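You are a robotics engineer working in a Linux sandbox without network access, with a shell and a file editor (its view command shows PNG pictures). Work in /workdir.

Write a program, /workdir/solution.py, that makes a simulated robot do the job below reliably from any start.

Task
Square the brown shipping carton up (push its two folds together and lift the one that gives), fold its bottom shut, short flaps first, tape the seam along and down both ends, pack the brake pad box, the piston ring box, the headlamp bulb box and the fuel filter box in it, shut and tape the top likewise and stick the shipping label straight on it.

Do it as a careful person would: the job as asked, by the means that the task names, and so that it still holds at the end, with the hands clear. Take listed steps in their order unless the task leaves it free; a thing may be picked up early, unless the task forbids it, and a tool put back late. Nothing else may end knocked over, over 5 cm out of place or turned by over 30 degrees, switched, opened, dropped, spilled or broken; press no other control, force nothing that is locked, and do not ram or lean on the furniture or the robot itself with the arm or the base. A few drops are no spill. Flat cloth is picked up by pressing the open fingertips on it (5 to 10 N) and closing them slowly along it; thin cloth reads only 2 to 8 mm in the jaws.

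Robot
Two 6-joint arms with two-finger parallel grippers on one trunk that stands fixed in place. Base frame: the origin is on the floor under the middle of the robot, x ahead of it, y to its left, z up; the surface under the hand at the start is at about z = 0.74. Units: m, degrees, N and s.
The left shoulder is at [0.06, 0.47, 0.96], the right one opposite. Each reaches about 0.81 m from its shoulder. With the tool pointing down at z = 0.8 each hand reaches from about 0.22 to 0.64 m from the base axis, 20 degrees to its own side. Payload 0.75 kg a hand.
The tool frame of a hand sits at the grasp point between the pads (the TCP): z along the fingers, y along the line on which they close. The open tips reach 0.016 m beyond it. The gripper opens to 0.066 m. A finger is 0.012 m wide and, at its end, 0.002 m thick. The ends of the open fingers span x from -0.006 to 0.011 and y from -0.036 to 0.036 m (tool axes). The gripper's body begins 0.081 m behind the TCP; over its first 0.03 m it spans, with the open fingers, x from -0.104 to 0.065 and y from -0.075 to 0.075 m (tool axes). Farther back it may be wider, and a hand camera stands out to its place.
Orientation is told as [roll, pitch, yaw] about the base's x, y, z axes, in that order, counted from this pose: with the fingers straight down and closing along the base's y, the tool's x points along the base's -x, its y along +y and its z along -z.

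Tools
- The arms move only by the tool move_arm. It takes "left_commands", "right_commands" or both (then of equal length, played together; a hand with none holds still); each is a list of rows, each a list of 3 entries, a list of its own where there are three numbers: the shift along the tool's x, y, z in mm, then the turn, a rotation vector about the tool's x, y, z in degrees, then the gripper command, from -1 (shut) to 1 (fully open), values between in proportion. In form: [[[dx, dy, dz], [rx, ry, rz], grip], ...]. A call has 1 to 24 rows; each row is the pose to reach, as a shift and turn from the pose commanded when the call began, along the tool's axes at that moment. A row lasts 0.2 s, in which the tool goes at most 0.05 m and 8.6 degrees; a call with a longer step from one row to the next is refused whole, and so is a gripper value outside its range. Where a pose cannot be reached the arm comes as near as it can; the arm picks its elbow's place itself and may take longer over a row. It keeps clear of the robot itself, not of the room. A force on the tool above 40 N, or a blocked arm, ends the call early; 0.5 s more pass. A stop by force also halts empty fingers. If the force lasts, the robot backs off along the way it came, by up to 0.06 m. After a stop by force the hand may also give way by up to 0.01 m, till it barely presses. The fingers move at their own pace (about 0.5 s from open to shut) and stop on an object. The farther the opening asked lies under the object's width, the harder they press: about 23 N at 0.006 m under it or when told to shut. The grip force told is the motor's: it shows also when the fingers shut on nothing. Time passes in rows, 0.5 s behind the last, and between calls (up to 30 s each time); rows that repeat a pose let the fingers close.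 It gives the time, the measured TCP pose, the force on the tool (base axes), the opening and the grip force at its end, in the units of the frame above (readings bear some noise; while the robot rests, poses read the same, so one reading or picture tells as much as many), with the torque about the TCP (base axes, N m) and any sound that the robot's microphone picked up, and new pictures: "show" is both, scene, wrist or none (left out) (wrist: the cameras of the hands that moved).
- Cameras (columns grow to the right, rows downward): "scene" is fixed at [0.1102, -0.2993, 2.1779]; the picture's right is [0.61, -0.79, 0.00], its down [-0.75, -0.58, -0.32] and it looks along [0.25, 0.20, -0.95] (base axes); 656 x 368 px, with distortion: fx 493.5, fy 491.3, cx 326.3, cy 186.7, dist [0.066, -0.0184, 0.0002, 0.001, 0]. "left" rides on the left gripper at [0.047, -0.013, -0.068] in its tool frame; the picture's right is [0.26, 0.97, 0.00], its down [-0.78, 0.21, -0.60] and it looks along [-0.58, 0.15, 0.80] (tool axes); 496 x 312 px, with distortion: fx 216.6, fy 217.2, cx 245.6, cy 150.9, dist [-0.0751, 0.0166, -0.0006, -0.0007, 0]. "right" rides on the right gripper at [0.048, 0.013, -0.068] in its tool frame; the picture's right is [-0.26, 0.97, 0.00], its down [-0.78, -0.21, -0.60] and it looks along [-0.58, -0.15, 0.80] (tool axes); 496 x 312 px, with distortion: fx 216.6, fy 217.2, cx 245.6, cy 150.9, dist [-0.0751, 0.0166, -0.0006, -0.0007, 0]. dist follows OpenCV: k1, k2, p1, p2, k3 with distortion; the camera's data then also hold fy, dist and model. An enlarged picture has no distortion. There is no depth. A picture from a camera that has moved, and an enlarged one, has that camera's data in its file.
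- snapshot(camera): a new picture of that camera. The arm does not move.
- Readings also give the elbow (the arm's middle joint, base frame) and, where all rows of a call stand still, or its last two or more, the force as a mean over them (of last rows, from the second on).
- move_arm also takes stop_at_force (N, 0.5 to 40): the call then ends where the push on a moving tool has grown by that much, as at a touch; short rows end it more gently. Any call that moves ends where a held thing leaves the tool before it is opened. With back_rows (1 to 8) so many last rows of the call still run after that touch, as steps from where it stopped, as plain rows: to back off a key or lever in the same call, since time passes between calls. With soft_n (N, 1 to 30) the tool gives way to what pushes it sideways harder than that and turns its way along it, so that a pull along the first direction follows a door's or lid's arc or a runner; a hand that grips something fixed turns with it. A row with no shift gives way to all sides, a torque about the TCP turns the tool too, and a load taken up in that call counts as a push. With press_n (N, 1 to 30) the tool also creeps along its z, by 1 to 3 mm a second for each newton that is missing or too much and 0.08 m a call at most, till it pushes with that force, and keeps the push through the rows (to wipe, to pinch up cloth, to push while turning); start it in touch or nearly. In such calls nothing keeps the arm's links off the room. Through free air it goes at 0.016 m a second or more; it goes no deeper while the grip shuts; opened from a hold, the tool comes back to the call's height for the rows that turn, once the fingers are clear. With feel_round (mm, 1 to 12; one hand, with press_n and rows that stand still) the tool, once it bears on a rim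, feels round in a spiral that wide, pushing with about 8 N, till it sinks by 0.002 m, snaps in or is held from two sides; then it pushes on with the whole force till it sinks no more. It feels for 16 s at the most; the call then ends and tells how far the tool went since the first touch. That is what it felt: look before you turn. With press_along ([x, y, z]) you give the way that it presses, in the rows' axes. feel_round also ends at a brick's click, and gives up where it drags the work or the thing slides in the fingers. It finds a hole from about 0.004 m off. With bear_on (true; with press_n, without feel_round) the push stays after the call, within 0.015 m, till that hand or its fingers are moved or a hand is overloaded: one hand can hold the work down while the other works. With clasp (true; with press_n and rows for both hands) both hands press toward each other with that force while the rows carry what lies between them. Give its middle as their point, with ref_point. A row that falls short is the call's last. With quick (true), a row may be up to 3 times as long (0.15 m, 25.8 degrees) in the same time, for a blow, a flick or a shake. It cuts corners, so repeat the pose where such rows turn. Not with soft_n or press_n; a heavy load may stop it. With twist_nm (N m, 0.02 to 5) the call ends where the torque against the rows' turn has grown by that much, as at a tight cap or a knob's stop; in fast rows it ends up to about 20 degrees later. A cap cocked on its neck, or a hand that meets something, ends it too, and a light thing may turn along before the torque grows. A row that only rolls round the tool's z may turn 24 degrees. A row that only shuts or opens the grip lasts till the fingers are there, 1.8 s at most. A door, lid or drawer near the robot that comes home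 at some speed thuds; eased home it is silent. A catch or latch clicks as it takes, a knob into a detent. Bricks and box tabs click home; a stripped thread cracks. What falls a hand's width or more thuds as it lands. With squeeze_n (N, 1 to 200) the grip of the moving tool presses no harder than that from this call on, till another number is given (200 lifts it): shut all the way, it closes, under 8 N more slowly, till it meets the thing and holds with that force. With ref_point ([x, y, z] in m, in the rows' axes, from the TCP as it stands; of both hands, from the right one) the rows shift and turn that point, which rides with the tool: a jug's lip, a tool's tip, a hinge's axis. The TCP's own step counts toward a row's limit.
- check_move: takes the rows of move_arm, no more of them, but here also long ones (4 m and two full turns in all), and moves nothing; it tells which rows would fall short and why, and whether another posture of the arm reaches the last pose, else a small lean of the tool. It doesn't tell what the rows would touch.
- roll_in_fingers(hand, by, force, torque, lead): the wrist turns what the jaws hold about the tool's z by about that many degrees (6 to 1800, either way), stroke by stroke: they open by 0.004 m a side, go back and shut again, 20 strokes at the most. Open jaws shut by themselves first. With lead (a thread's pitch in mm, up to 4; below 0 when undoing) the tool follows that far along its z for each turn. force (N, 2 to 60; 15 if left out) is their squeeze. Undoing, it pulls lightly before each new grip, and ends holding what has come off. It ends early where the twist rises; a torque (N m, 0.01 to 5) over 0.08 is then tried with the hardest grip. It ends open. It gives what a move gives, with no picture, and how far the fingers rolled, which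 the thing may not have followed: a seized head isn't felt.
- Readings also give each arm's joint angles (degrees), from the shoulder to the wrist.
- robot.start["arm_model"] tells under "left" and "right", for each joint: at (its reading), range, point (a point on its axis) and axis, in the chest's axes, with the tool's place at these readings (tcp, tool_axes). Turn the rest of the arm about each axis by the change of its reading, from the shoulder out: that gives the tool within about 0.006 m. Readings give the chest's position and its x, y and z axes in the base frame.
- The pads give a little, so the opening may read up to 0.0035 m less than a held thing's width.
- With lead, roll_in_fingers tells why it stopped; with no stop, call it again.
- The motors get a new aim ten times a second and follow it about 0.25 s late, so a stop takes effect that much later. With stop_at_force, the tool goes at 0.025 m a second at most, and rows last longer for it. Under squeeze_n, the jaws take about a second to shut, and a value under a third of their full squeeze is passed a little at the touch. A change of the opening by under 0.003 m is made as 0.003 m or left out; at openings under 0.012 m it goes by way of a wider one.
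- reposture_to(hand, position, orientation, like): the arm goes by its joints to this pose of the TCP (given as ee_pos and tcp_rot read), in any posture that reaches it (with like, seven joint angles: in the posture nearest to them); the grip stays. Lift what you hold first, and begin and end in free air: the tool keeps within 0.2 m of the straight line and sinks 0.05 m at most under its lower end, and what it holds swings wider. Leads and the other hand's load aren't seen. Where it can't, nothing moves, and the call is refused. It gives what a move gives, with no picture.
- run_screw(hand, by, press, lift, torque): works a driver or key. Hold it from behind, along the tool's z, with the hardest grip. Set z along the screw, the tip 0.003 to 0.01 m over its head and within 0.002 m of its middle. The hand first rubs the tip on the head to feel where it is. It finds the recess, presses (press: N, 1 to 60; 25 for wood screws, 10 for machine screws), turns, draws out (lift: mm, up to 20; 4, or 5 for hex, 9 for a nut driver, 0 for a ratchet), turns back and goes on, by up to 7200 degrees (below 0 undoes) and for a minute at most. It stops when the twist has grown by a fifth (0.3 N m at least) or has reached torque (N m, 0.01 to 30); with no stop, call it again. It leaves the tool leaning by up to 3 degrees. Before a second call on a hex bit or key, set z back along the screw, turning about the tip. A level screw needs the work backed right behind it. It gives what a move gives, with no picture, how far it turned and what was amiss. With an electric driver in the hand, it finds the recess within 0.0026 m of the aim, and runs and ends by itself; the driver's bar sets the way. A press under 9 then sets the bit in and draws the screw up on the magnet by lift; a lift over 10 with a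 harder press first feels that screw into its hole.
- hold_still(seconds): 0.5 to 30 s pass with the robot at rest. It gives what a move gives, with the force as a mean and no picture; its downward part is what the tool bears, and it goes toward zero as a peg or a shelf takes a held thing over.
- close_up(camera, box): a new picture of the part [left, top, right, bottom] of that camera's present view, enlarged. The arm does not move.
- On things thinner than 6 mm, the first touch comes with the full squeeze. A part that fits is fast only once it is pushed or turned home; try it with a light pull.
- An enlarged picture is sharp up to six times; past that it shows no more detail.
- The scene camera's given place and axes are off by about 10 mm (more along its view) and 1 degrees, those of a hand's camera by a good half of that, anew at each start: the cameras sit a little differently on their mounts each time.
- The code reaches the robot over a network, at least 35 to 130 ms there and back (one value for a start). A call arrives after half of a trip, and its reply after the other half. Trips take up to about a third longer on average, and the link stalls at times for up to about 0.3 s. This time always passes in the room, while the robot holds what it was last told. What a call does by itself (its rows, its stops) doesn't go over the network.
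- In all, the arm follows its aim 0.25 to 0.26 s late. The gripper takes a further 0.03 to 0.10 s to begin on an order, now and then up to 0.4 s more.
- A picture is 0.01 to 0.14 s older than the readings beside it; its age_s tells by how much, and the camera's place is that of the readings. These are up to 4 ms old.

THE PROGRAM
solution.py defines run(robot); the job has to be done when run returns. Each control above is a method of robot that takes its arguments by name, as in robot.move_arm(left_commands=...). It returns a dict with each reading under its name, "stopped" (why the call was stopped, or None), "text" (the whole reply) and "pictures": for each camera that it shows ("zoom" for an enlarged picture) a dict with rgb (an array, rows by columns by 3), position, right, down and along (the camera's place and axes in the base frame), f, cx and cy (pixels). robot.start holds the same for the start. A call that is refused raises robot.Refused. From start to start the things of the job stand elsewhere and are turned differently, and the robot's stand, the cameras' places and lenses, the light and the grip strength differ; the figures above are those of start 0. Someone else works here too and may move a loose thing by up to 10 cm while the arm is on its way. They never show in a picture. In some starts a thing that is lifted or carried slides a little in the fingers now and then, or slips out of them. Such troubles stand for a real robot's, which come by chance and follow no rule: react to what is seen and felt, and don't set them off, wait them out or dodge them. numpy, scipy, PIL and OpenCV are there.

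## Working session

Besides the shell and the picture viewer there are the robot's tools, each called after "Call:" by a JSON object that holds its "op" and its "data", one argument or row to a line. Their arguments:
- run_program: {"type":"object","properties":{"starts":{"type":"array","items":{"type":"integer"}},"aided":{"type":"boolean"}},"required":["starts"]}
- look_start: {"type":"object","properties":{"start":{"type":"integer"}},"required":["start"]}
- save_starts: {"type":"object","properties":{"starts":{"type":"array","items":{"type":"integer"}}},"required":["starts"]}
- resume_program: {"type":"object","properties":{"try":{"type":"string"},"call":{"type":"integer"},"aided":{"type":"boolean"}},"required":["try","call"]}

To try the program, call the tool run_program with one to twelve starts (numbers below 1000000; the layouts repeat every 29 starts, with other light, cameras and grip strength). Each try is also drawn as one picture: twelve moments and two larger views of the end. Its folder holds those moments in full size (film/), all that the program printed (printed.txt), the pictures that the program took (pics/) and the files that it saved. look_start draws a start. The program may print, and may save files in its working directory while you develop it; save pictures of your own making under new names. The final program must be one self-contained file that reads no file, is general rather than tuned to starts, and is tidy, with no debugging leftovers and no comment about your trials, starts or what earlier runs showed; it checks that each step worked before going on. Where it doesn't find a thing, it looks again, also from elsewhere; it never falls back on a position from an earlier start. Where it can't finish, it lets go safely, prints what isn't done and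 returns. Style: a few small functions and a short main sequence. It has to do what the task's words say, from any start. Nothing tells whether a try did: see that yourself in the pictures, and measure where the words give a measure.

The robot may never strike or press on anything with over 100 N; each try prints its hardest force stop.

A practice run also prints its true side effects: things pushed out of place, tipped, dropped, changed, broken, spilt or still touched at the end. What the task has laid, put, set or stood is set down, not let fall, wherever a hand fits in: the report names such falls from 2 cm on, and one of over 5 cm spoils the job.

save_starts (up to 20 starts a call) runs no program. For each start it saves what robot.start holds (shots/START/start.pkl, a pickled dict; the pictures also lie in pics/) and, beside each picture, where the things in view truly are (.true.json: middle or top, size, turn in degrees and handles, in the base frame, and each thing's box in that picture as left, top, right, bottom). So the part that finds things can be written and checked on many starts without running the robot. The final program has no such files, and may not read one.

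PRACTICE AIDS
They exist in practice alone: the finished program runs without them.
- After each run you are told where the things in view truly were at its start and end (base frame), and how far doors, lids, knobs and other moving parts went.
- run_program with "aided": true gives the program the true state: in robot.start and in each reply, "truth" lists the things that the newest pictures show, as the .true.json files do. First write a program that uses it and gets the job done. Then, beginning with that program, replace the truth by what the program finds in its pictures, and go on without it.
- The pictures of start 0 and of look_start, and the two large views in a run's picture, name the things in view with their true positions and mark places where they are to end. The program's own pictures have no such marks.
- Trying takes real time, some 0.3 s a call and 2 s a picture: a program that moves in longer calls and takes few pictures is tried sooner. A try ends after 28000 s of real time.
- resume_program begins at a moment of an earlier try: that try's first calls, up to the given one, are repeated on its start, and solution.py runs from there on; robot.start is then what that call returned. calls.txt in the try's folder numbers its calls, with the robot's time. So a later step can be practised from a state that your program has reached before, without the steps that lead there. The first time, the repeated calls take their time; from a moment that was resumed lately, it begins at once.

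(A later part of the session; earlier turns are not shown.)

```bash
cd /workdir; sed -n 330,865p src/job.py
```

```text
    job.confirm()
    arms.reach(steps[0], tolerance=0.004)


def pinching_long_flaps(carton, angle):
    return {hand: carton.hinge(flap) @ pose(0 * Z, turn(Y, -angle)) @ pose((FLAP - 0.026) * Z, lean(-90 * SIDE[hand], -22 * SIDE[hand]))
            for hand, flap in LONG_FLAPS.items()}


def carry_and_spread(job):
    """Pinches both long flaps, takes the carton to the work place, trues it and bends the flaps out of the way."""
    arms, carton = job.arms, job.carton
    goal = replace(carton, shear=90, **job.place)
    past = replace(goal, shear=90 + np.clip(0.8 * (90 - carton.shear), -15, 15))
    angle = min(np.mean(carton.flaps[2:]), -6)
    found = {hand: pinching_long_flaps(carton, min(carton.flaps[flap], -6))[hand] for hand, flap in LONG_FLAPS.items()}
    steps = [found, lifted(found, 0.02), lifted(pinching_long_flaps(past, angle), 0.02)]
    steps += [pinching_long_flaps(past, bent) for bent in sweep(angle, -48)]
    come_down(job, steps, 0.4)
    arms.grip({LEFT: SHUT, RIGHT: SHUT})
    arms.move(together(steps[1:]), 0.08)
    arms.wait(4)
    arms.move(together([pinching_long_flaps(goal, bent) for bent in sweep(-48, -28)]), 0.08)
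    arms.grip({LEFT: 0.2, RIGHT: 0.2})
    arms.move({hand: backed(arms.goal(hand), 0.07) for hand in SIDE})
    job.expect(shear=90, flaps=(*carton.flaps[:2], -28, -28), **job.place)


def in_place(job):
    carton, place = job.look(loose=LONG_FLAPS.values()), job.place
    return (np.hypot(carton.x - place['x'], carton.y - place['y']) < 0.02 and abs(carton.az - place['az']) < 6
            and abs(carton.shear - 90) < 8 and max(carton.flaps[2:]) < -18)


def spread(job):
    job.until(lambda: in_place(job), lambda: carry_and_spread(job), 'put the carton in place with its long flaps spread')


def folding(carton, flap, angle, force):
    """A force square to a flap."""
    return carton.on_flap(flap, angle, 0, -force) - carton.on_flap(flap, angle, 0)


def bend_in(job):
    """Straddles both short flaps and bends them so far that they spring back to level.

    Two upright flaps pushed at once shove the light carton along, so at first the left hand only backs its flap, low down.
    """
    spread(job)
    arms, carton = job.arms, job.carton
    near, far = carton.flaps[:2]
    midway = max(62, near + 8, far + 8)

    def width(angle):
        return np.interp(angle, (62, 95), (0.042, 0.024))

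    def straddling(hand, angle):
        flap, state = SHORT_FLAPS[hand], replace(carton, shear=np.interp(angle, (5, 60), (carton.shear, 90)))
        radius = np.interp(angle - far, (8, 24), (0.04, 0.06)) if hand == LEFT else 0.059
        rotation = lean(azimuth(-state.hinge(flap)[:3, 0]), np.interp(angle, (20, 60, 110, 150), (18, 26, 22, 6)), -90 * SIDE[hand])
        return pose(state.on_flap(flap, angle, radius, 0.002) + 0.008 * heading(state.az + 90), rotation) @ pose(-SIDE[hand] * width(angle) / 2 * Y)

    def hands(angles):
        return {hand: straddling(hand, angle) for hand, angle in zip(SIDE, angles)}

    steps = [(far - 16, near - 14), *product([far + 8], sweep(near + 4, midway, 14)), *product(sweep(far + 8, midway, 14)[1:], [midway]),
             *((angle, angle) for angle in (*sweep(midway, 156, 16)[1:], 156))]
    come_down(job, [*map(hands, steps)], opened(width(min(steps[0]))))
    for angles in steps[1:]:
        pushes = {}
        for (hand, flap), angle in zip(SHORT_FLAPS.items(), angles):
            arms.grips[hand] = opened(width(angle))
            pushes[hand] = folding(carton, flap, angle, np.interp(angle - carton.flaps[flap], (-4, 12), (0, 4.5)))
        arms.track(hands(angles), pushes, firm=False)
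    arms.wait(3.5)
    arms.relax()
    arms.move(together([*(hands((angle, angle)) for angle in sweep(150, 95, 20)), lifted(hands((95, 95)), 0.12)]), 0.1)
    job.expect(flaps=(90, 90, *carton.flaps[2:]))


def fold_short_flaps(job):
    job.until(lambda: min(job.look(loose=SHORT_FLAPS.values()).flaps[:2]) > 85, lambda: bend_in(job), 'fold the short flaps', tries=4)


def on_top(job, along, across, az=58, tilt=54):
    """The right hand's pose on the shut carton, coming from its right side."""
    return pose(job.carton.point(along, across, FACE + 0.003), lean(job.carton.az + az, tilt))


def bear_on(arms, frame, force):
    height = max(arms.pose(RIGHT)[2, 3] - frame[2, 3], 0.016)
    arms.reach({RIGHT: shifted(frame, height * Z)}, 0.08, 0.004)
    arms.lag[RIGHT][2] = SAG
    arms.move({RIGHT: [shifted(frame, 0.01 * Z), arms.pushing(RIGHT, frame, -force * Z)]}, 0.04)


def spanning_seam(job):
    return on_top(job, -0.067, 0.003, 40)


def beside_seam(job):
    return on_top(job, -0.01, -0.062)


def bend_shut(job):
    """Folds both long flaps down with fingertips that stand square enough to grip; the right hand then spans the seam."""
    arms, carton = job.arms, job.carton
    askew = azimuth(carton.point(0, 0, 0) - SHOULDER[LEFT]) + 24  # in line with the forearm the wrist would have to flip

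    def hands(angle, off=0.003):
        radius, tilt = np.interp(angle, (50, 90), (0.066, 0.056)), np.interp(angle, (0, 60), (66, 42))
        ways = {LEFT: askew, RIGHT: carton.az + np.interp(angle, (20, 80), (72, 58))}
        return {hand: pose(carton.on_flap(flap, angle, radius, off), lean(ways[hand], tilt)) for hand, flap in LONG_FLAPS.items()}

    def pushes(angle, force):
        return {hand: folding(carton, flap, angle, force) for hand, flap in LONG_FLAPS.items()}

    start = min(*carton.flaps[2:], SPRUNG[LEFT_FLAP])
    angles = sweep(start, 90, 9)
    later = [{**hands(90), RIGHT: frame} for frame in (spanning_seam(job), beside_seam(job))]
    come_down(job, [hands(start, 0.035), *map(hands, angles), *later], SHUT, 0.08)
    for angle in angles:
        arms.track(hands(angle), pushes(angle, np.interp(angle - start, (0, 30), (1, 4.5))), firm=False)
    last = hands(90)
    arms.track(last, pushes(90, 10))
    job.expect(flaps=(90, 90, 90, 90))
    arms.wait(4)
    arms.shift({RIGHT: 0.062 * Z}, 0.05)
    arms.grip({RIGHT: OPEN}, 1)
    bear_on(arms, spanning_seam(job), 12)
    arms.move({LEFT: [shifted(last[LEFT], 0.02 * Z), backed(last[LEFT], 0.12)]})


def shut_and_hold(job):
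    job.look(replace(job.carton, flaps=SPRUNG), loose=LONG_FLAPS.values())
    bend_shut(job)
    view = next(job.views(*job.carton.bounds(), [LEFT]))
    (carton, merit), (_, against) = (view.carton(replace(job.carton, flaps=(90, 90, 90, left)), reach=0.01) for left in (90, SPRUNG[LEFT_FLAP]))
    if against > merit + 10 or job.arms.pose(RIGHT)[2, 3] > carton.point(0, 0, FACE + 0.016)[2]:
        raise Trouble('a long flap is not down')
    if merit > 6 and apart(carton.level, job.carton.level)[0] < 0.015:
        job.expect(**vars(carton))


def steady(job):
    """Bears on the carton beside the seam with the right hand, so that the gun neither pushes it away nor tips it."""
    job.arms.grip({RIGHT: SHUT}, 1)
    job.arms.travel(RIGHT, shifted(beside_seam(job), 0.04 * Z))
    bear_on(job.arms, beside_seam(job), 15)


def gun_at(job, along, up, tilt, across=0.0, side=0.0):
    """The left hand's pose for the gun's roller here on the carton, its handle tilted forward and to the left."""
    upright = np.column_stack([-Z, -X, Y])
    return job.carton.frame @ pose(vec(along, across, up), turn(Y, tilt) @ upright @ turn(Y, side)) @ GUN_HELD


def gun_grip(job):
    """The left hand's pose on the lying gun, leant off the carton as far as the hand's width calls for."""
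    grip, room = job.gun @ GUN_GRIP, to_gun(job, job.carton.point(0.124, 0.089, 0))
    return turned(grip, grip[:3, 3], job.gun[:3, 0], -np.interp(room, (0.068, 0.096), (15, 0)))


def gun_way(job):
    """From above the gun's place to the carton's left side."""
    grip = gun_grip(job)
    return [shifted(grip, 0.13 * Z + 0.04 * job.gun[:3, 0]), pose(vec(*grip[:2, 3], 1.04), lean(0, 5, 180)),
            gun_at(job, 0.04, 0.1, 10, 0.18)]


def grasp(arms, hand, grip, look, height):
    """Lowers an open hand to a grip, once a look from just above finds the thing between the fingers."""
    for _ in range(3):
        arms.reach({hand: shifted(grip, height * Z)}, 0.08)
        before, grip = grip, look()
        if np.less(apart(before, grip), (0.006, 5)).all():
            arms.reach({hand: shifted(grip, 0.6 * height * Z)}, 0.08)
            arms.approach({hand: grip})
            return arms.reach({hand: grip})
    raise Trouble('it does not keep its place')


def check_hold(arms, hand, width):
    if abs(arms.opening(hand) - width) > 0.007:
        arms.grip({hand: OPEN})
        raise Trouble('the fingers missed it')


def take_gun(job):
    """Lifts the handle in a light grip, so that it swings to its stop on the hand, and only then grips hard."""
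    def look():
        job.gun = first_found('tape gun', 3, [job.sight.wrist(LEFT).gun(place_of(job.gun), (0.04, 0.04))])
        return gun_grip(job)

    arms = job.arms
    find_gun(job, [LEFT])
    arms.grip({LEFT: OPEN}, 1)
    arms.travel(LEFT, shifted(gun_grip(job), 0.12 * Z), gun_grip(job), *gun_way(job))
    grasp(arms, LEFT, look(), look, 0.055)
    arms.grip({LEFT: SHUT}, 7, squeeze_n=10)
    check_hold(arms, LEFT, 0.02)
    way = gun_way(job)
    arms.move({LEFT: [shifted(gun_grip(job), 0.07 * Z + 0.012 * job.gun[:3, 0]), way[0]]}, 0.08)
    arms.grip({LEFT: SHUT}, 4, squeeze_n=200)
    arms.tool[LEFT] = inv(GUN_HELD)[:3, 3]
    arms.move({LEFT: way[1:]}, 0.12)


def put_gun_back(job):
    arms = job.arms
    if apart(job.gun @ GUN_GRIP, job.gun_home @ GUN_GRIP)[0] > 0.025:  # someone has given it another place
        job.gun_home = job.gun
    job.gun = job.gun_home
    arms.move({LEFT: gun_way(job)[::-1]}, 0.12)
    arms.tool[LEFT] = 0 * Z
    arms.reach({LEFT: shifted(gun_grip(job), 0.004 * Z)}, 0.06)
    arms.grip({LEFT: 0.4})
    arms.move({LEFT: shifted(gun_grip(job), 0.15 * Z)})


def take_hold(job, frame, way, forces):
    """Presses the roller on the card, harder and then to either side, until the tape is heard to take."""
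    arms = job.arms
    for aside in np.outer((0, 0.016, -0.016), job.carton.frame[:3, 1]):
        arms.relax([LEFT])
        arms.reach({LEFT: shifted(frame, aside - 0.024 * way)}, 0.08, 0.004)
        for force in forces:
            arms.heard = ''
            arms.track({LEFT: shifted(frame, aside)}, {LEFT: force * way})
            if 'rip' in arms.heard:
                return aside, force
        arms.move({LEFT: shifted(frame, aside - 0.024 * way)}, 0.08)
    raise Trouble('the tape did not take')


def roll_off(job, frames, way, forces, least=0):
    """Lays tape along these poses until the roller runs off the edge of the face that it presses on."""
    arms, way = job.arms, job.carton.frame[:3, :3] @ way
    aside, force = take_hold(job, frames[0], way, forces)
    depths = []
    for frame in frames:
        arms.track({LEFT: shifted(frame, aside)}, {LEFT: max(force + 1.5, least) * way})
        depths.append(-arms.error(LEFT, frame) @ way)
        if depths[-1] > np.median(depths) + 0.014:
            break
    arms.relax([LEFT])


def tape_top(job, end):
    """From the middle of the seam to one end."""
    start, tilts = (0.035, (20, 10)) if end > 0 else (0.045, (10, 0))
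    job.arms.reach({LEFT: gun_at(job, start, 0.095, tilts[0])}, 0.1, 0.005)
    frames = [gun_at(job, start + end * gone, FACE + 0.012, np.interp(gone, (0, 0.06), tilts), 0, 1)
              for gone in np.arange(0, 0.18 - end * start, 0.02)]
    roll_off(job, frames, -Z, (5, 8, 10), 10)
    job.arms.move({LEFT: gun_at(job, end * 0.165, 0.05, tilts[1])}, 0.08)


def tape_wall(job, end):
    """Down first and then up over the edge, since the roller may be a finger's width higher or lower than the arm reads."""
    tilt, side = (58, 3) if end > 0 else (-6, 0)
    job.arms.reach({LEFT: gun_at(job, end * 0.17, 0.03, tilt, 0, side)}, 0.1, 0.005)
    frames = [gun_at(job, end * 0.136, up, tilt, 0, side) for up in (0.022, 0.008, *np.arange(-0.006, 0.11, 0.015))]
    roll_off(job, frames, -end * X, (3, 5.5, 7, 8.5))
    job.arms.move({LEFT: gun_at(job, end * 0.11, 0.105, tilt, 0, side)}, 0.06)


def lay_tape(job):
    """Tapes toward and down each end that is still bare. The first stroke holds the flaps, and frees the right hand from the seam."""
    arms = job.arms
    try:
        for end in job.bare:
            tape_top(job, end)
            job.expect(taped=True)
            if arms.grips[RIGHT] == OPEN:
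                arms.shift({RIGHT: 0.04 * Z})
                steady(job)
            tape_wall(job, end)
    finally:
        if arms.holds(LEFT):
            roller = at(inv(job.carton.frame) @ arms.pose(LEFT), arms.tool[LEFT])
            arms.shift({LEFT: max(0.11 - roller[2], 0) * Z}, 0.08)
            arms.move({LEFT: gun_at(job, roller[0] / 2, 0.11, 0, 0.1)}, 0.1, 25)
            put_gun_back(job)


def seal(job):
    job.attempt(lambda: shut_and_hold(job), 'fold the long flaps')
    job.attempt(lambda: take_gun(job), 'take the tape gun', hands=[LEFT])
    lay_tape(job)
    job.arms.draw_back(RIGHT)


def tape_spots(carton, end):
    """Frames every 2 cm along the seam from its middle to one end, and down that end."""
    spots = [pose(vec(end * along, 0, FACE)) for along in np.arange(0.01, 0.12, 0.02)]
    return carton.frame @ [*spots, *(pose(vec(end * 0.124, 0, FACE - down), turn(Y, 90 * end)) for down in (0.012, 0.03, 0.048))]


def is_sealed(job):
    """Looks from above and from both ends for places that lack tape."""
    job.bare = (1, -1)
    if job.carton.taped:
        job.expect(flaps=(90, 90, 90, 90))
        carton = job.look()
        views = [job.sight.scene(carton.point(0, 0, FACE), 0.2)]
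        views += [job.peer(hand, carton.point(0.124 * SIDE[hand], 0, 0.03), lean(carton.az + az, 15), 0.15)
                  for hand, az in ((RIGHT, 10), (LEFT, -130))]
        job.bare = [end for end in job.bare if min(max(view.tape(spot) for view in views) for spot in tape_spots(carton, end)) < 0.07]
    return not job.bare


def shut_and_tape(job):
    spread(job)
    job.until(lambda: is_sealed(job), lambda: seal(job), 'shut and tape the carton')


def clasping(middle, az, roll, tilt, gap=0.0):
    """Both hands on the end walls; fingertips hold only when they stand nearly square to the card."""
    aims = {LEFT: turn(X, -50) @ lean(180, tilt - 6, 180), RIGHT: turn(X, -38) @ lean(0, tilt)}
    return {hand: pose(middle, turn(Z, az) @ turn(X, roll)) @ pose(side * (0.126 + gap) * X, aims[hand]) for hand, side in SIDE.items()}


def lay_down(job):
    """Clasps the taped carton near one side, so that it swings over when lifted, and lays it down open end first."""
    arms, az, first = job.arms, job.carton.az, job.carton.point(0, 0.06, 0.004)
    goal = Carton(0.44, at(job.gun, GUN_HANDLE)[1] - 0.32, 90, lying=True, based=True)
    shift = vec(0.39, goal.y, first[2]) - first
    way = [(first, az, 0, 72)] * 2
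    way += [(first + share * shift + 0.02 * Z, az + share * (90 - az), 0, 72 + 14 * share) for share in (0, 0.3, 0.6, 1)]
    way += [(vec(x, goal.y, TABLE + height), 90, roll, tilt) for x, height, roll, tilt in (
        (0.405, 0.175, 18, 86), (0.42, 0.192, 36, 86), (0.43, 0.205, 52, 86), (0.44, 0.215, 62, 86),
        (0.44, 0.185, 62, 84), (0.44, 0.16, 62, 80), (0.44, 0.147, 62, 80), (0.44, 0.142, 62, 80))]
    come_down(job, [clasping(*way[0], 0.025), *(clasping(*step) for step in way)], SHUT, 0.09)
    arms.move(clasping(*way[0]), 0.04)
    for step in way:
        arms.track(clasping(*step), {hand: -9 * side * heading(step[1]) for hand, side in SIDE.items()})
    arms.move(clasping(*way[-1]), 0.05)
    arms.shift({hand: vec(0, 0.02 * side, 0.008) for hand, side in SIDE.items()}, 0.05)
    arms.move(lifted(clasping(*way[-1][:3], 60, 0.04), 0.1))
    job.carton = goal
    job.expect()


def tip_over(job):
    before, tumbled = job.carton, Carton(0.46, job.carton.y, 90, based=True)
    turned_only = replace(before, x=0.46, az=90)
    job.until(lambda: job.look(before, tumbled, turned_only).based, lambda: lay_down(job), 'tip the carton over')
    job.place = work_place(job.gun, 0.555)


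def berth(job, name):
    """Where a box is to stand: three lengthwise in a row and the last across them, clear of the short flaps' swing."""
    across, up, az = {BRAKE: (-0.04, 0, 0), RING: (0.04, 0, 0), BULB: (0, 0, 0), FILTER: (0, GOODS[BULB][2], 90)}[name]
    return job.carton.frame @ pose(vec(0, across, FLOOR + up + GOODS[name][2] / 2), turn(Z, az))


def placing(job, name):
    """The hand's pose at a box's berth, leant off the flaps and toward the shoulder, and its hold on the box."""
    box = berth(job, name)
    across = at(inv(job.carton.frame), box[:3, 3])[1]
    top = (GOODS[name][2] / 2 - 0.017) * Z
    if name == FILTER:
        hold = pose(top, lean(0, 0))
        return within_reach(RIGHT, box @ pose(0 * Z, turn(Z, 180)) @ hold), hold
    hold = pose(top, lean(0, 15))
    return within_reach(RIGHT, box @ pose(abs(across) / 6 * Z, turn(X, 350 * across)) @ hold), hold


def pick(job, name, hold, destination):
    def effort(box):
        grip = shifted(box @ hold, 0.03 * Z)
        return 20 * apart(grip, within_reach(RIGHT, grip))[1] + norm(postures(RIGHT, grip)[0] - postures(RIGHT, destination)[0])

    def look():
        seen = first_found(name, 2.5, [job.sight.wrist(RIGHT).box(name, box[2, 3] - GOODS[name][2] / 2)])
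        job.goods[name] = pose(seen[:3, 3], box[:3, :3] @ turn(Z, wrapped(azimuth(seen[:3, 0]) - azimuth(box[:3, 0]), 180)))
        return job.goods[name] @ hold

    arms, box = job.arms, min((job.goods[name] @ pose(0 * Z, turn(Z, az)) for az in (0, 180)), key=effort)
    arms.grip({RIGHT: OPEN}, 1)
    arms.travel(RIGHT, shifted(box @ hold, 0.09 * Z), box @ hold)
    grasp(arms, RIGHT, box @ hold, look, 0.04)
    arms.grip({RIGHT: SHUT}, 5)
    check_hold(arms, RIGHT, GOODS[name][1])
    arms.move({RIGHT: shifted(arms.goal(RIGHT), 0.1 * Z)})


def put_in(job, name):
    arms, (frame, hold) = job.arms, placing(job, name)
    above = shifted(frame, 0.012 * heading(job.carton.az) + (0.985 - frame[2, 3]) * Z)
    if name == BULB:
        part_boxes(job)
    pick(job, name, hold, above)
    arms.travel(RIGHT, above, frame)
    arms.reach({RIGHT: [blend(above, frame, 0.7), shifted(frame, 0.015 * Z)]}, 0.1)
    arms.move({RIGHT: shifted(frame, -0.003 * Z)}, 0.04)
    arms.grip({RIGHT: opened(GOODS[name][1] + 0.014)})
    arms.move({RIGHT: [shifted(frame, 0.03 * Z), above]})
    job.goods[name] = berth(job, name)


def part_boxes(job):
    """Opens the fingers between the two flat boxes, which slides them to the walls."""
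    arms, frame = job.arms, job.carton.frame @ pose((FLOOR + 0.008) * Z, lean(0, 15))
    above = shifted(frame, 0.012 * heading(job.carton.az) + 0.2 * Z)
    arms.grip({RIGHT: SHUT}, 1)
    arms.travel(RIGHT, above, frame)
    arms.reach({RIGHT: [blend(above, frame, 0.7), shifted(frame, 0.03 * Z)]}, 0.1)
    arms.reach({RIGHT: frame}, 0.05)
    for width in (0.02, 0.032, 0.043, 0.02):
        arms.grip({RIGHT: opened(width)}, 1)
    arms.move({RIGHT: [shifted(frame, 0.03 * Z), above]})


def inside(job, frame):
    return box_distance(frame[:3, 3], job.carton.level, vec(0.11, 0.08, 1)) < 0


def look_at_box(job, name, place, az, distance):
    floor = BOARD if box_distance(place[:3, 3], *job.board) < 0 else TABLE
    if inside(job, place):
        floor, distance = berth(job, name)[2, 3] - GOODS[name][2] / 2, 0.21
    target = vec(*place[:2, 3], floor + 0.02)
    return job.peer(RIGHT, target, lean(azimuth(target - SHOULDER[RIGHT]) + az, 0), distance).box(name, floor)


def box_sightings(job, name):
    """Looks for a box where it should be, then on the board, in the carton and between them, and checks each hint from close by."""
    board, carton = job.board[0], job.carton.level
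    for az in (-20, 30):
        if name in job.goods:
            yield look_at_box(job, name, job.goods[name], az, 0.13)
        for place in (board, carton, pose((board + carton)[:3, 3] / 2)):
            hint, merit = look_at_box(job, name, place, az, 0.24)
            if merit > 1.5 and hint[1, 3] < job.carton.y + 0.13:
                yield look_at_box(job, name, hint, az, 0.13)


def packed(job, name):
    job.look()
    job.goods[name] = first_found(name, 4.5, box_sightings(job, name))
    return inside(job, job.goods[name])


def pack(job):
    for name in GOODS:
        job.until(lambda: packed(job, name), lambda: put_in(job, name), f'pack the {name}', tries=4)


def label_hand(job, hang):
    """The left hand's pose when the label's free end touches the left flap and the rest stands at this angle."""
    end = job.carton.point(-LABEL[0] / 2, 0.038, FACE + 0.003)
    toward = heading(job.carton.az) * np.cos(np.radians(hang)) + Z * np.sin(np.radians(hang))
    return pose(end + (LABEL[0] - 0.012) * toward, lean(job.carton.az - 180, 46, -90))


def take_label(job):
    """Pinches the edge that stands out from the feeder, and brings the label over the carton from its far end."""
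    guess = place_of(job.gun_home @ pose(GUN_HANDLE + (0.155, 0.164, 0)))
    views = job.views(pose(vec(*guess[:2], FEEDER)), vec(0.1, 0.1, 0.01))
    label = first_found('label', 5, (view.label(FEEDER, guess, (0.11, 0.11)) for view in views))
    label = first_found('label', 5, [job.peer(LEFT, label[:3, 3], lean(0, 30, -90), 0.13).label(FEEDER, place_of(label), (0.03, 0.03))])
    arms, along = job.arms, label[:3, 0]
    pinch, over = label @ pose(vec(0.012 - LABEL[0] / 2, 0, -0.002), lean(0, 68, -90)), shifted(label_hand(job, 40), 0.03 * Z)
    before = shifted(pinch, 0.008 * Z - 0.036 * along)
    way = [shifted(pinch, vec(*rise)) for rise in ((-0.02, 0, 0.04), (-0.04, 0, 0.14))]
    way += [pose(blend(way[-1], over, share)[:3, 3], lean((job.carton.az - 180) * share, 68 - 22 * share, -90)) for share in np.linspace(0.1, 1, 10)]
    arms.grip({LEFT: 0.3}, 1)
    arms.travel(LEFT, shifted(before, 0.08 * Z), before, pinch, *way, label_hand(job, 0))
    arms.reach({LEFT: before})
    arms.reach({LEFT: pinch}, 0.05)
    arms.grip({LEFT: SHUT}, 4)
    arms.move({LEFT: way[:2]}, 0.05)
    arms.move({LEFT: way[2:]})
    arms.reach({LEFT: over})


def stick_label(job):
    """Lays the label down from its free end, holds it there while the left hand lets go, and presses it on."""
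    arms = job.arms
    take_label(job)
    for hang in (40, 30, 20, 10, 0):
        arms.track({LEFT: label_hand(job, hang)})
    arms.grip({RIGHT: SHUT}, 1)
    above = pose(job.carton.point(-0.035, 0.038, FACE + 0.06), lean(job.carton.az + 58, 42))
    arms.travel(RIGHT, above)
    bear_on(arms, on_top(job, -0.035, 0.038, tilt=40), 8)
    arms.grip({LEFT: -0.7})
    last = label_hand(job, 0)
    arms.move({LEFT: [shifted(last, 0.022 * heading(job.carton.az) + 0.008 * Z),
                      pose(job.carton.point(0.08, 0.08, FACE + 0.08), lean(job.carton.az - 160, 35, -65))]}, 0.04)
    for along in (0, 0.04):
        arms.shift({RIGHT: 0.015 * Z})
        bear_on(arms, on_top(job, along, 0.038, tilt=40), 8)
    arms.withdraw()


def is_labelled(job):
    carton = job.look()
    middle = carton.frame @ pose(vec(0, 0.038, FACE))
    label, merit = job.sight.scene(middle[:3, 3], 0.2).label(middle[2, 3], place_of(middle), (0.04, 0.04))
    if merit > 5 and abs(wrapped(place_of(label)[2] - carton.az, 180)) > 8:
        raise Trouble('the label has stuck askew')
    return merit > 5


def put_label_on(job):
    job.until(lambda: is_labelled(job), lambda: stick_label(job), 'stick the label on')


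STEPS = (('find the things', survey),
         ('square the carton up', square_up),
         ('stand it bottom up', stand_up),
         ('spread the long bottom flaps', spread),
         ('fold the short bottom flaps', fold_short_flaps),
         ('shut and tape the bottom', shut_and_tape),
         ('tip it over', tip_over),
         ('stand it top up', stand_up),
         ('spread the long top flaps', spread),
         ('pack the four boxes', pack),
         ('fold the short top flaps', fold_short_flaps),
         ('shut and tape the top', shut_and_tape),
         ('stick the label on', put_label_on))


def run(robot):
    job = Job(robot)
    for done, (_, step) in enumerate(STEPS):
        try:
            step(job)
        except Trouble as trouble:
            job.arms.withdraw()
            print(f'Stopped: {trouble}. Not done:', ', '.join(what for what, _ in STEPS[done:]))
            return
    print('The carton is packed, taped and labelled.')
```

```bash
cd /workdir; cat src/see.py; cat b.py; cat lg.sh
```

```text
def panel(frame, xs, ys):
    """The corners of a rectangle in a frame's xy plane."""
    return at(frame, [(xs[i], ys[j], 0) for i, j in ((0, 0), (1, 0), (1, 1), (0, 1))])


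def sheet(frame, size):
    return [panel(frame, size[0] * vec(-0.5, 0.5), size[1] * vec(-0.5, 0.5))]


def block(frame, size):
    return [sheet(frame @ pose(side * size[k] / 2 * axis, np.roll(np.eye(3), -k - 1, 1)), np.roll(size, -k - 1))[0]
            for k, axis in enumerate((X, Y, Z)) for side in (-1, 1)]


def circle(frame, centre, radius):
    """Slivers along a circle in a frame's xy plane."""
    return [panel(frame @ pose(centre, turn(Z, az)), (radius, radius + 1e-4), radius * vec(-0.2, 0.2)) for az in np.arange(0, 360, 22.5)]


def carton_faces(carton, eye):
    """The walls and flaps, each on the side of the card that faces the eye; tape hides the seam."""
    sealed = carton.taped and carton.shut
    faces = [sheet(carton.frame @ pose(FACE * Z), size)[0] for size in ((0.236, 0.178), (0.24, 0.048)) if sealed]
    for flap in (FAR, RIGHT_FLAP) if carton.shear == FLAT else range(4):
        (half, depth), angle = (0.085, 0.094) if flap in (NEAR, FAR) else (0.12, 0.102), carton.flaps[flap]
        wall = carton.hinge(flap) @ pose(0 * Z, turn(Y, -90))
        parts = [(wall, (-depth, 0), half)] + [(wall, (-depth - FLAP, -depth), half - 0.003)] * (not carton.based)
        parts += [(wall @ pose(0 * Z, turn(Y, -angle)), (-0.002 * (angle > 70), FLAP), half - 0.003)] * (not sealed)
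        for frame, xs, width in parts:
            faces.append(panel(backed(frame, 0.002 * np.sign(frame[:3, 2] @ (frame[:3, 3] - eye))), xs, (-width, width)))
    return faces


def gun_faces(frame):
    roll = [face for up, radius in ((0.025, 0.054), (0.025, 0.037), (-0.024, 0.054)) for face in circle(frame, vec(-0.104, 0.061, up), radius)]
    plate = at(frame, [(x, y, -0.029) for x, y in ((-0.178, 0.017), (0, -0.003), (-0.073, 0.074), (-0.178, 0.074))])
    return block(frame @ pose((-0.229, 0.035, 0)), vec(0.125, 0.02, 0.032)) + roll + [plate]


# ---------------------------------------------------------------- seeing

SCENE = 'scene'
DIRECTIONS, BLURS = 12, (1, 2.5, 6, 15)
FINE, MEDIUM, COARSE = range(3)
USUAL_ERRORS = np.concatenate([(0.004, 0.004, 0.008, 0.5, 0.5, 0.5)] * 2 + [(0.01, 0.01, 0.015, 1, 1, 1)]  # of the cameras' mounts,
                              + [(1.3, 0.8, 0.8, 2.5, 1.5, 2.5)] * 2 + [(0.03, 0.03, 3)])  # the joints and the carton's place
HUES = {BRAKE: (8, 16, 0.25), RING: (140, 30, 0.25), BULB: (81, 13, 0.58), FILTER: (-130, 35, 0.1)}  # middle, half width, least depth


def place_of(frame):
    return vec(*frame[:2, 3], azimuth(frame[:3, 0]))


def second(pair):
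    return pair[1]


def camera_frame(picture):
    return pose(picture['position'], np.column_stack([picture[axis] for axis in ('right', 'down', 'along')]))


def in_sight(eye, points, faces):
    """Which points no face hides."""
    origins, sides, rays = faces[:, 0] - eye, faces[:, (1, 3)] - faces[:, :1], points - eye
    normals = np.cross(sides[:, 0], sides[:, 1])
    shares = (origins * normals).sum(1) / (rays @ normals.T + 1e-15)
    hidden = (1 - shares) * norm(rays, axis=1, keepdims=True) > 0.0035
    for side in sides.swapaxes(0, 1):
        hidden &= np.abs((shares * (rays @ side.T) - (origins * side).sum(1)) / (side ** 2).sum(1) - 0.5) < 0.5
    return ~hidden.any(1)


class View:
    """A picture, freed of distortion, and the place of its camera. A shape is a function from values to faces."""

    def __init__(self, picture, frame):
        self.focal, self.centre = vec(picture['f'], picture.get('fy', picture['f'])), vec(picture['cx'], picture['cy'])
        lens = np.vstack([np.c_[np.diag(self.focal), self.centre], Z])
        self.rgb = cv2.undistort(picture['rgb'], lens, picture.get('dist', np.zeros(5))).astype(np.float32)
        self.frame, self.covered = frame, np.zeros(self.rgb.shape[:2], np.uint8)

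    @property
    def eye(self):
        return self.frame[:3, 3]

    def pixels(self, points):
        local = at(inv(self.frame), points)
        return local[..., :2] / np.maximum(local[..., 2:], 0.01) * self.focal + self.centre

    def on_level(self, pixel, height):
        """Where the ray through a pixel meets a level plane."""
        ray = self.frame[:3, :3] @ np.append((pixel - self.centre) / self.focal, 1)
        return self.eye + ray * (height - self.eye[2]) / ray[2]

    def shows(self, points):
        return self.sample(1 - self.covered, self.pixels(points)) > 0

    @staticmethod
    def sample(image, pixels):
        return cv2.remap(image, np.float32(pixels).reshape(1, -1, 2), None, cv2.INTER_NEAREST)[0]

    @cached_property
    def colour(self):
        """Brightness, red against green and green against blue, as logarithms so that shade changes only the first."""
        red, green, blue = cv2.split(np.log(cv2.GaussianBlur(self.rgb, (0, 0), 0.8) + 12))
        return cv2.merge([green, red - green, green - blue])

    @cached_property
    def edges(self):
        """For each blur and direction, how much more edge there is at a pixel than around it: a step, a crease or a row of flutes."""
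        def slope(image, x, y):
            return cv2.filter2D(image, -1, (x * np.outer((1, 2, 1), (-1, 0, 1)) + y * np.outer((-1, 0, 1), (1, 2, 1))) / 8)

        colour, spots, maps = self.colour * np.float32((1, 2, 2)), np.dstack(np.meshgrid(*[np.arange(-8.0, 9)] * 2)), []
        for x, y, _ in (heading(180 * k / DIRECTIONS) for k in range(DIRECTIONS)):
            line, ripple = np.exp(-(spots @ (x, y)) ** 2 - (spots ** 2).sum(2) / 32), slope(colour[..., 0], y, -x)
            step, mean, size = (cv2.filter2D(image, -1, line / line.sum()) for image in (slope(colour, x, y), ripple, np.abs(ripple)))
            edge = np.hypot(norm(step, axis=2), 2 * slope(step[..., 0], x, y)) + 1.5 * (size - np.abs(mean))
            edge /= cv2.GaussianBlur(edge, (0, 0), 3) + 2 * np.median(edge)
            blurred = [cv2.GaussianBlur(edge, (0, 0), blur) for blur in BLURS]
            maps.append([np.pad((1 - self.covered) * (fine - coarse - least), 1)
                         for fine, coarse, least in zip(blurred, blurred[1:], (0.04, 0.02, 0))])
        return np.ascontiguousarray(np.swapaxes(maps, 0, 1))

    def outline(self, faces):
        """Points every few pixels on the edges in sight, as mixtures of the corners, with their directions and weights."""
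        corners = np.reshape(faces, (-1, 3))
        first = np.arange(len(corners))
        last = first + np.where(first % 4 == 3, -3, 1)
        ways = self.pixels(corners[last]) - self.pixels(corners[first])
        counts = np.minimum(norm(ways, axis=1) / 6, 50).round().astype(int)
        edges = np.repeat(first, counts)
        shares = ((np.arange(len(edges)) - (counts.cumsum() - counts)[edges] + 0.5) / counts[edges])[:, None]
        mix = np.eye(len(corners))[edges] * (1 - shares) + np.eye(len(corners))[last[edges]] * shares
        directions = np.round((azimuth(ways.T) + 90) * DIRECTIONS / 180).astype(int)[edges] % DIRECTIONS
        seen = in_sight(self.eye, mix @ corners, np.array(faces))
        pixels = self.pixels(mix[seen] @ corners)
        return mix[seen], directions[seen], 1 / KDTree(pixels).query_ball_point(pixels, 4.5, return_length=True)

    def scorer(self, shape, values, units, level):
        """A function that tells how well the shape's edges show after steps from these values, taken as linear in them."""
        mix, directions, weights = self.outline(shape(values))
        here, *moved = (self.pixels(mix @ np.reshape(shape(values + step / 10), (-1, 3))) for step in (0, *units))
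        slopes, (_, height, width) = np.reshape([10 * (pixels - here) for pixels in moved], (len(units), here.size)), self.edges[level].shape

        def score(steps):
            pixels = np.clip(here + (steps @ slopes).reshape(len(steps), -1, 2) + 1.5, 0, (width - 1, height - 1)).astype(int)
            return self.edges[level].take((directions * height + pixels[..., 1]) * width + pixels[..., 0]) @ weights

        return score

    def support(self, faces):
        return self.scorer(lambda _: faces, 0, [], FINE)(np.zeros((1, 0)))[0]

    def improve(self, shape, values, spread, level, cost=lambda values: 0, count=200):
        """A random search that narrows in on better values."""
        score, random = self.scorer(shape, values, np.diag(spread), level), np.random.default_rng(0)
        best, cloud = 0 * spread, np.eye(len(spread))
        for _ in range(5):
            steps = np.vstack([best, best + random.normal(size=(count, len(cloud))) @ cloud])
            elite = steps[np.argsort(cost(values + steps * spread) - score(steps))[:count // 10]]
            best, cloud = elite[0], (elite - elite.mean(0)) / np.sqrt(len(elite) / 1.5)
        return values + best * spread

    def refine(self, shape, values, spread, **options):
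        for level, share in ((MEDIUM, 1), (MEDIUM, 0.5), (FINE, 0.3), (FINE, 0.15)):
            values = self.improve(shape, values, share * vec(*spread), level, **options)
        return values

    def search(self, shape, guesses, reach, spread, cost=lambda values: 0):
        """The best values within reach of any of these guesses, which begin with x and y."""
        step, units = 5 * norm(self.eye - (*guesses[0][:2], TABLE)) / self.focal[0], np.eye(len(spread))[:2]
        grid, found = np.array(list(product(*(np.arange(-size, size, step) for size in reach)))), []
        for values in guesses:
            scores = self.scorer(shape, values, units * step, COARSE)(grid / step)
            for _ in range(3):
                found.append((scores.max(), values + grid[scores.argmax()] @ units))
                scores[norm(grid - grid[scores.argmax()], axis=1) < 3 * step] = -np.inf
        starts = [guesses[0]] + [values for _, values in sorted(found, key=lambda entry: -entry[0])[:6]]
        fits = [self.refine(shape, values, spread, cost=cost) for values in starts]
        return max(fits, key=lambda values: self.support(shape(values)) - cost(values))

    def find(self, faces, height, guess, reach, turns):
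        """The frame of a thing that lies level at this height, and the picture's support for it."""
        def frame(values):
            return pose((*values[:2], height), turn(Z, values[2]))

        model = np.array(faces(np.eye(4)))
        best = frame(self.search(lambda values: at(frame(values), model), guess + np.outer(turns, Z), reach, (0.008, 0.008, 4)))
        return best, self.support(at(best, model))

    def carton(self, guess, loose=(), reach=0.11):
        """The carton of this kind that fits best, and how well; the loose flaps may stand anyhow."""
        def state(values):
            return replace(guess, x=values[0], y=values[1], az=values[2], shear=values[3], flaps=tuple(values[4:]))

        def shape(values):
            return carton_faces(state(values), self.eye)

        def cost(values):
            return np.abs(values - first) @ vec(20, 20, 0.05, 0.03, *(0.04 if flap in loose else 0.25 for flap in range(4)))

        def merit(values):
            return self.support(shape(values)) - cost(values)

        first, steps = vec(guess.x, guess.y, guess.az, guess.shear, *guess.flaps), np.eye(8)
        spread = vec(0.006, 0.006, 3, *[5 * (guess.shear != FLAT and not guess.shut)] * 5)
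        skews = (0,) if guess.based or guess.shut or guess.shear == FLAT else (0, -12, 12)
        guesses = [first + az * steps[2] + skew * steps[3] for az in (0, -7, 7, -14, 14, -21, 21) for skew in skews]
        best = self.search(shape, guesses, (reach, reach), spread, cost)
        for flap in () if guess.shut else loose:
            best = max([best] + [best + (angle - best[4 + flap]) * steps[4 + flap] for angle in range(-48, 106, 3)], key=merit)
        best = self.refine(shape, best, spread / 2, cost=cost)
        return state(best), merit(best)

    def patches(self, mask, height):
        """The place and length of each patch in a mask, taken to lie at this height."""
        mask = cv2.morphologyEx(mask * (1 - self.covered), cv2.MORPH_OPEN, np.ones((3, 3)))
        for contour in cv2.findContours(mask, cv2.RETR_EXTERNAL, cv2.CHAIN_APPROX_SIMPLE)[0]:
            middle, size, az = cv2.minAreaRect(np.float32([self.on_level(pixel, height)[:2] for pixel in contour[:, 0]]))
            yield vec(*middle, az + 90 * (size[1] > size[0])), max(size)

    def box(self, name, floor):
        """The frame of a box that stands at this level, and how well its edges and its colour show."""
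        def merit(frame, support):
            top = at(frame, size * list(product(np.linspace(-0.4, 0.4, 7), np.linspace(-0.4, 0.4, 7), [0.5])))
            return support * norm(frame[:3, 3] - self.eye) / 0.23 * min(1, 2.5 * self.sample(mask, self.pixels(top)).mean())

        (hue, width, least), size, tint = HUES[name], GOODS[name], self.colour[..., 1] + 1j * self.colour[..., 2]
        mask = np.uint8((np.abs(wrapped(np.angle(tint, deg=True) - hue)) < width) & (np.abs(tint) > least))
        fits = [self.find(lambda frame: block(frame, size), floor + size[2] / 2, guess, (0.025, 0.025), (0, -12, 12, 90))
                for guess, length in self.patches(mask, floor + size[2]) if 0.3 < length / size[0] < 2]
        return max(((frame, merit(frame, support)) for frame, support in fits), key=second, default=(None, 0))

    def gun(self, guess, reach):
        return self.find(gun_faces, GUN_LEVEL, guess, reach, (0, -10, 10, -20, 20))

    def label(self, height, guess, reach):
        """The label's frame and how well it shows, by its edges and by being the brightest thing round."""
        frame, support = self.find(lambda frame: sheet(frame, LABEL), height, guess, reach, (0, -8, 8))
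        rim = vec(*LABEL, 0) * [(along, across, 0) for along in np.linspace(0, 0.4, 5) for across in (-0.44, 0.44)]
        inner, outer = (self.tint(at(frame, rim * (1, share, 0)))[0] for share in (1, 1.3))
        return frame, support * (inner > outer + 0.25)

    def tint(self, points):
        return np.median(self.sample(self.colour, self.pixels(points)), axis=0)

    def tape(self, spot):
        """How far the colour of the seam stands out from the card to either side, at a frame on the seam with z out of the card."""
        bands = at(spot, list(product(np.linspace(-0.005, 0.005, 4), np.linspace(-0.006, 0.006, 5), [0])))
        left, inner_left, inner_right, right = bands = [bands + across * spot[:3, 1] for across in (0.04, 0.01, -0.01, -0.04)]
        if spot[:3, 2] @ unit(self.eye - spot[:3, 3]) < 0.3 or not self.shows(np.vstack(bands)).all():
            return 0
        return min(norm((self.tint(inner) - self.tint(outer)) * (0.3, 1, 1)) for inner, outer in ((inner_left, left), (inner_right, right)))

    def sighting(self, carton):
        """The flat carton's frame as this picture has it, free in all six ways."""
        def frame(values):
            return shifted(nudge(vec(0, 0, *values[2:])) @ pose(0 * Z, turn(Z, carton.az)), vec(*values[:2], carton.level[2, 3]))

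        model = at(inv(carton.level), carton_faces(carton, self.eye))
        return frame(self.search(lambda values: at(frame(values), model), [vec(carton.x, carton.y, 0, 0, 0, az) for az in (0, -5, 5)],
                                 (0.06, 0.06), (0.005, 0.005, 0.008, 2.5, 2.5, 2)))

    def snapped(self, carton, frame):
        """Points on the edges of a carton in this frame, the nearest spots on edges of the picture, and the normals there."""
        model = at(inv(carton.level), carton_faces(carton, self.eye))
        mix, directions, _ = self.outline(at(frame, model))
        points, normals = mix @ model.reshape(-1, 3), heading(directions * 180 / DIRECTIONS)[:, :2]
        spots = self.pixels(at(frame, points))[:, None] + np.linspace(-4, 4, 33)[:, None] * normals[:, None]
        strength = map_coordinates(self.edges[FINE], [directions[:, None] + 0 * spots[..., 0], spots[..., 1] + 1, spots[..., 0] + 1], order=1)
        clear = strength.max(1) > 0.1
        return points[clear], spots[clear, strength[clear].argmax(1)], normals[clear]


class Sight:
    """The three cameras and where they truly sit: the scene camera in the room, the others on the hands."""

    def __init__(self, robot, arms):
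        self.robot, self.arms, self.whole = robot, arms, robot.start['pictures'][SCENE]
        self.mounts = {hand: inv(arms.pose(hand)) @ camera_frame(robot.start['pictures'][hand]) for hand in SIDE}
        self.mounts[SCENE] = camera_frame(self.whole)

    def hidden(self, points, centres, radii):
        """Which points these balls hide from the scene camera."""
        eye = self.mounts[SCENE][:3, 3]
        rays = (points - eye) / norm(points - eye, axis=1, keepdims=True)
        return (norm(np.cross(rays[:, None], centres - eye), axis=-1) < radii + 0.025).any(1)

    def scene(self, middle, radius):
        """An enlarged view of what lies round a point, with the arms masked."""
        view = View(self.whole, self.mounts[SCENE])
        centre, half = view.pixels(middle), radius * view.focal[0] / norm(middle - view.eye) * vec(1, 0.75)
        box = np.clip([centre - half, centre + half], 0, view.covered.shape[::-1]).astype(int).ravel().tolist()
        view = View(self.robot.close_up(camera=SCENE, box=box)['pictures']['zoom'], self.mounts[SCENE])
        for centres, radii in (arm_balls(hand, self.arms.joints(hand)) for hand in SIDE):
            for pixel, size in zip(view.pixels(centres), radii * view.focal[0] / norm(centres - view.eye, axis=1)):
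                cv2.circle(view.covered, pixel.astype(int).tolist(), int(size), 1, -1)
        return view

    def wrist(self, hand):
        """A view from a hand's camera, with the dark fingers masked."""
        self.arms.wait(0.4)
        view = View(self.robot.snapshot(camera=hand)['pictures'][hand], self.arms.pose(hand) @ self.mounts[hand])
        dark = np.uint8(view.rgb.max(2) < 0.33 * np.percentile(view.rgb.max(2), 95))
        dark[:len(dark) // 4] = 0
        view.covered = cv2.dilate(cv2.morphologyEx(dark, cv2.MORPH_OPEN, np.ones((7, 7))), np.ones((9, 9)))
        return view

    def calibrate(self, carton, shots):
        """Finds the mounts and joint offsets under which the shots, each a camera, its joints and a view, agree on the flat carton."""
        def meaning(values):
            *mounts, left, right, (x, y, az) = np.split(values * USUAL_ERRORS, range(6, 31, 6))
            return ({camera: self.mounts[camera] @ nudge(error) for camera, error in zip((LEFT, RIGHT, SCENE), mounts)},
                    {LEFT: left, RIGHT: right}, replace(carton, x=carton.x + x, y=carton.y + y, az=carton.az + az))

        def misses(values):
            (mounts, offsets, placed), found = meaning(values), []
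            for (camera, joints, view), (points, spots, normals) in zip(shots, edges):
                view.frame = mounts[camera] if camera == SCENE else joint_frames(camera, joints + offsets[camera])[2] @ mounts[camera]
                found.append(((view.pixels(at(placed.level, points)) - spots) * normals).sum(1))
            return np.concatenate(found)

        def residuals(values):
            pixels = misses(values)
            return np.r_[values, pixels / (1 + pixels ** 2) ** 0.25 / 3]

        values, frames = 0 * USUAL_ERRORS, [view.sighting(carton) for *_, view in shots]
        for _ in range(3):
            edges = [view.snapped(carton, frame) for (*_, view), frame in zip(shots, frames)]
            values = least_squares(residuals, values).x
            frames = [meaning(values)[2].level] * len(shots)
        if np.median(np.abs(misses(values))) > 1.1:
            raise Trouble('the views of the carton do not agree')
        self.mounts, offsets, carton = meaning(values)
        self.arms.offsets = {hand: self.arms.offsets[hand] + offsets[hand] for hand in SIDE}
        return carton
#!/usr/bin/env python3
"""Builds solution.py for development: b.py [-r RUN:START:STEP[:LAST],...] [-l LAST] [-v step,step] [-c CHUNK] [-s] [-x extra.py]"""
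import argparse, glob, pickle, base64, os
a = argparse.ArgumentParser(); a.add_argument('-r'); a.add_argument('-l', type=int, default=99); a.add_argument('-v', default='none'); a.add_argument('-c', type=int, default=24)
a.add_argument('-s', action='store_true'); a.add_argument('-p', action='store_true'); a.add_argument('-x'); a.add_argument('-o', default='solution.py'); a = a.parse_args()
R = lambda f: open('/workdir/src/' + f).read() if os.path.exists('/workdir/src/' + f) else ''
head = f'\nVERBOSE, CHUNK, LAST, SAVE, USE_TRUTH = {a.v.split(",")!r}, {a.c}, {a.l}, {a.s}, {not a.p}\n'
if a.r:
    states = []
    for spec in a.r.split(','):
        n, st, k, *last = spec.split(':'); d = glob.glob(f"/workdir/runs/{int(n):03d}_start{st}")[0]; f = open(d + '/state.pkl', 'rb'); got = None
        while True:
            try: s = pickle.load(f)
            except EOFError: break
            if s['k'] == int(k): got = s
        got['last'] = int(last[0]) if last else int(k); states.append(got); print('resume', os.path.basename(d), 'call', got['n'])
    head += 'STATE = ' + repr(base64.b64encode(pickle.dumps(states))) + '\n'
open('/workdir/' + a.o, 'w').write(R('core.py') + R('things.py') + R('see.py') + R('job.py') + head + R('dev.py') + (open(a.x).read() if a.x else ''))
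#!/bin/bash
# lg.sh [run] : logs of a run, shortened
r=${1:-$(ls runs | tail -1 | cut -c1-3)}
for d in runs/${r}_*; do echo "# $d"; sed -e 's/ tilt 0.0//; s/ fl \[0 0 0 0\]//; s/; the commanded pose is now the measured one//; s/  */ /g; s/\[ /[/g' $d/log.txt | cut -c1-${W:-170} | grep -v '^ *[~^]*$' | head -${N:-70}; done
```

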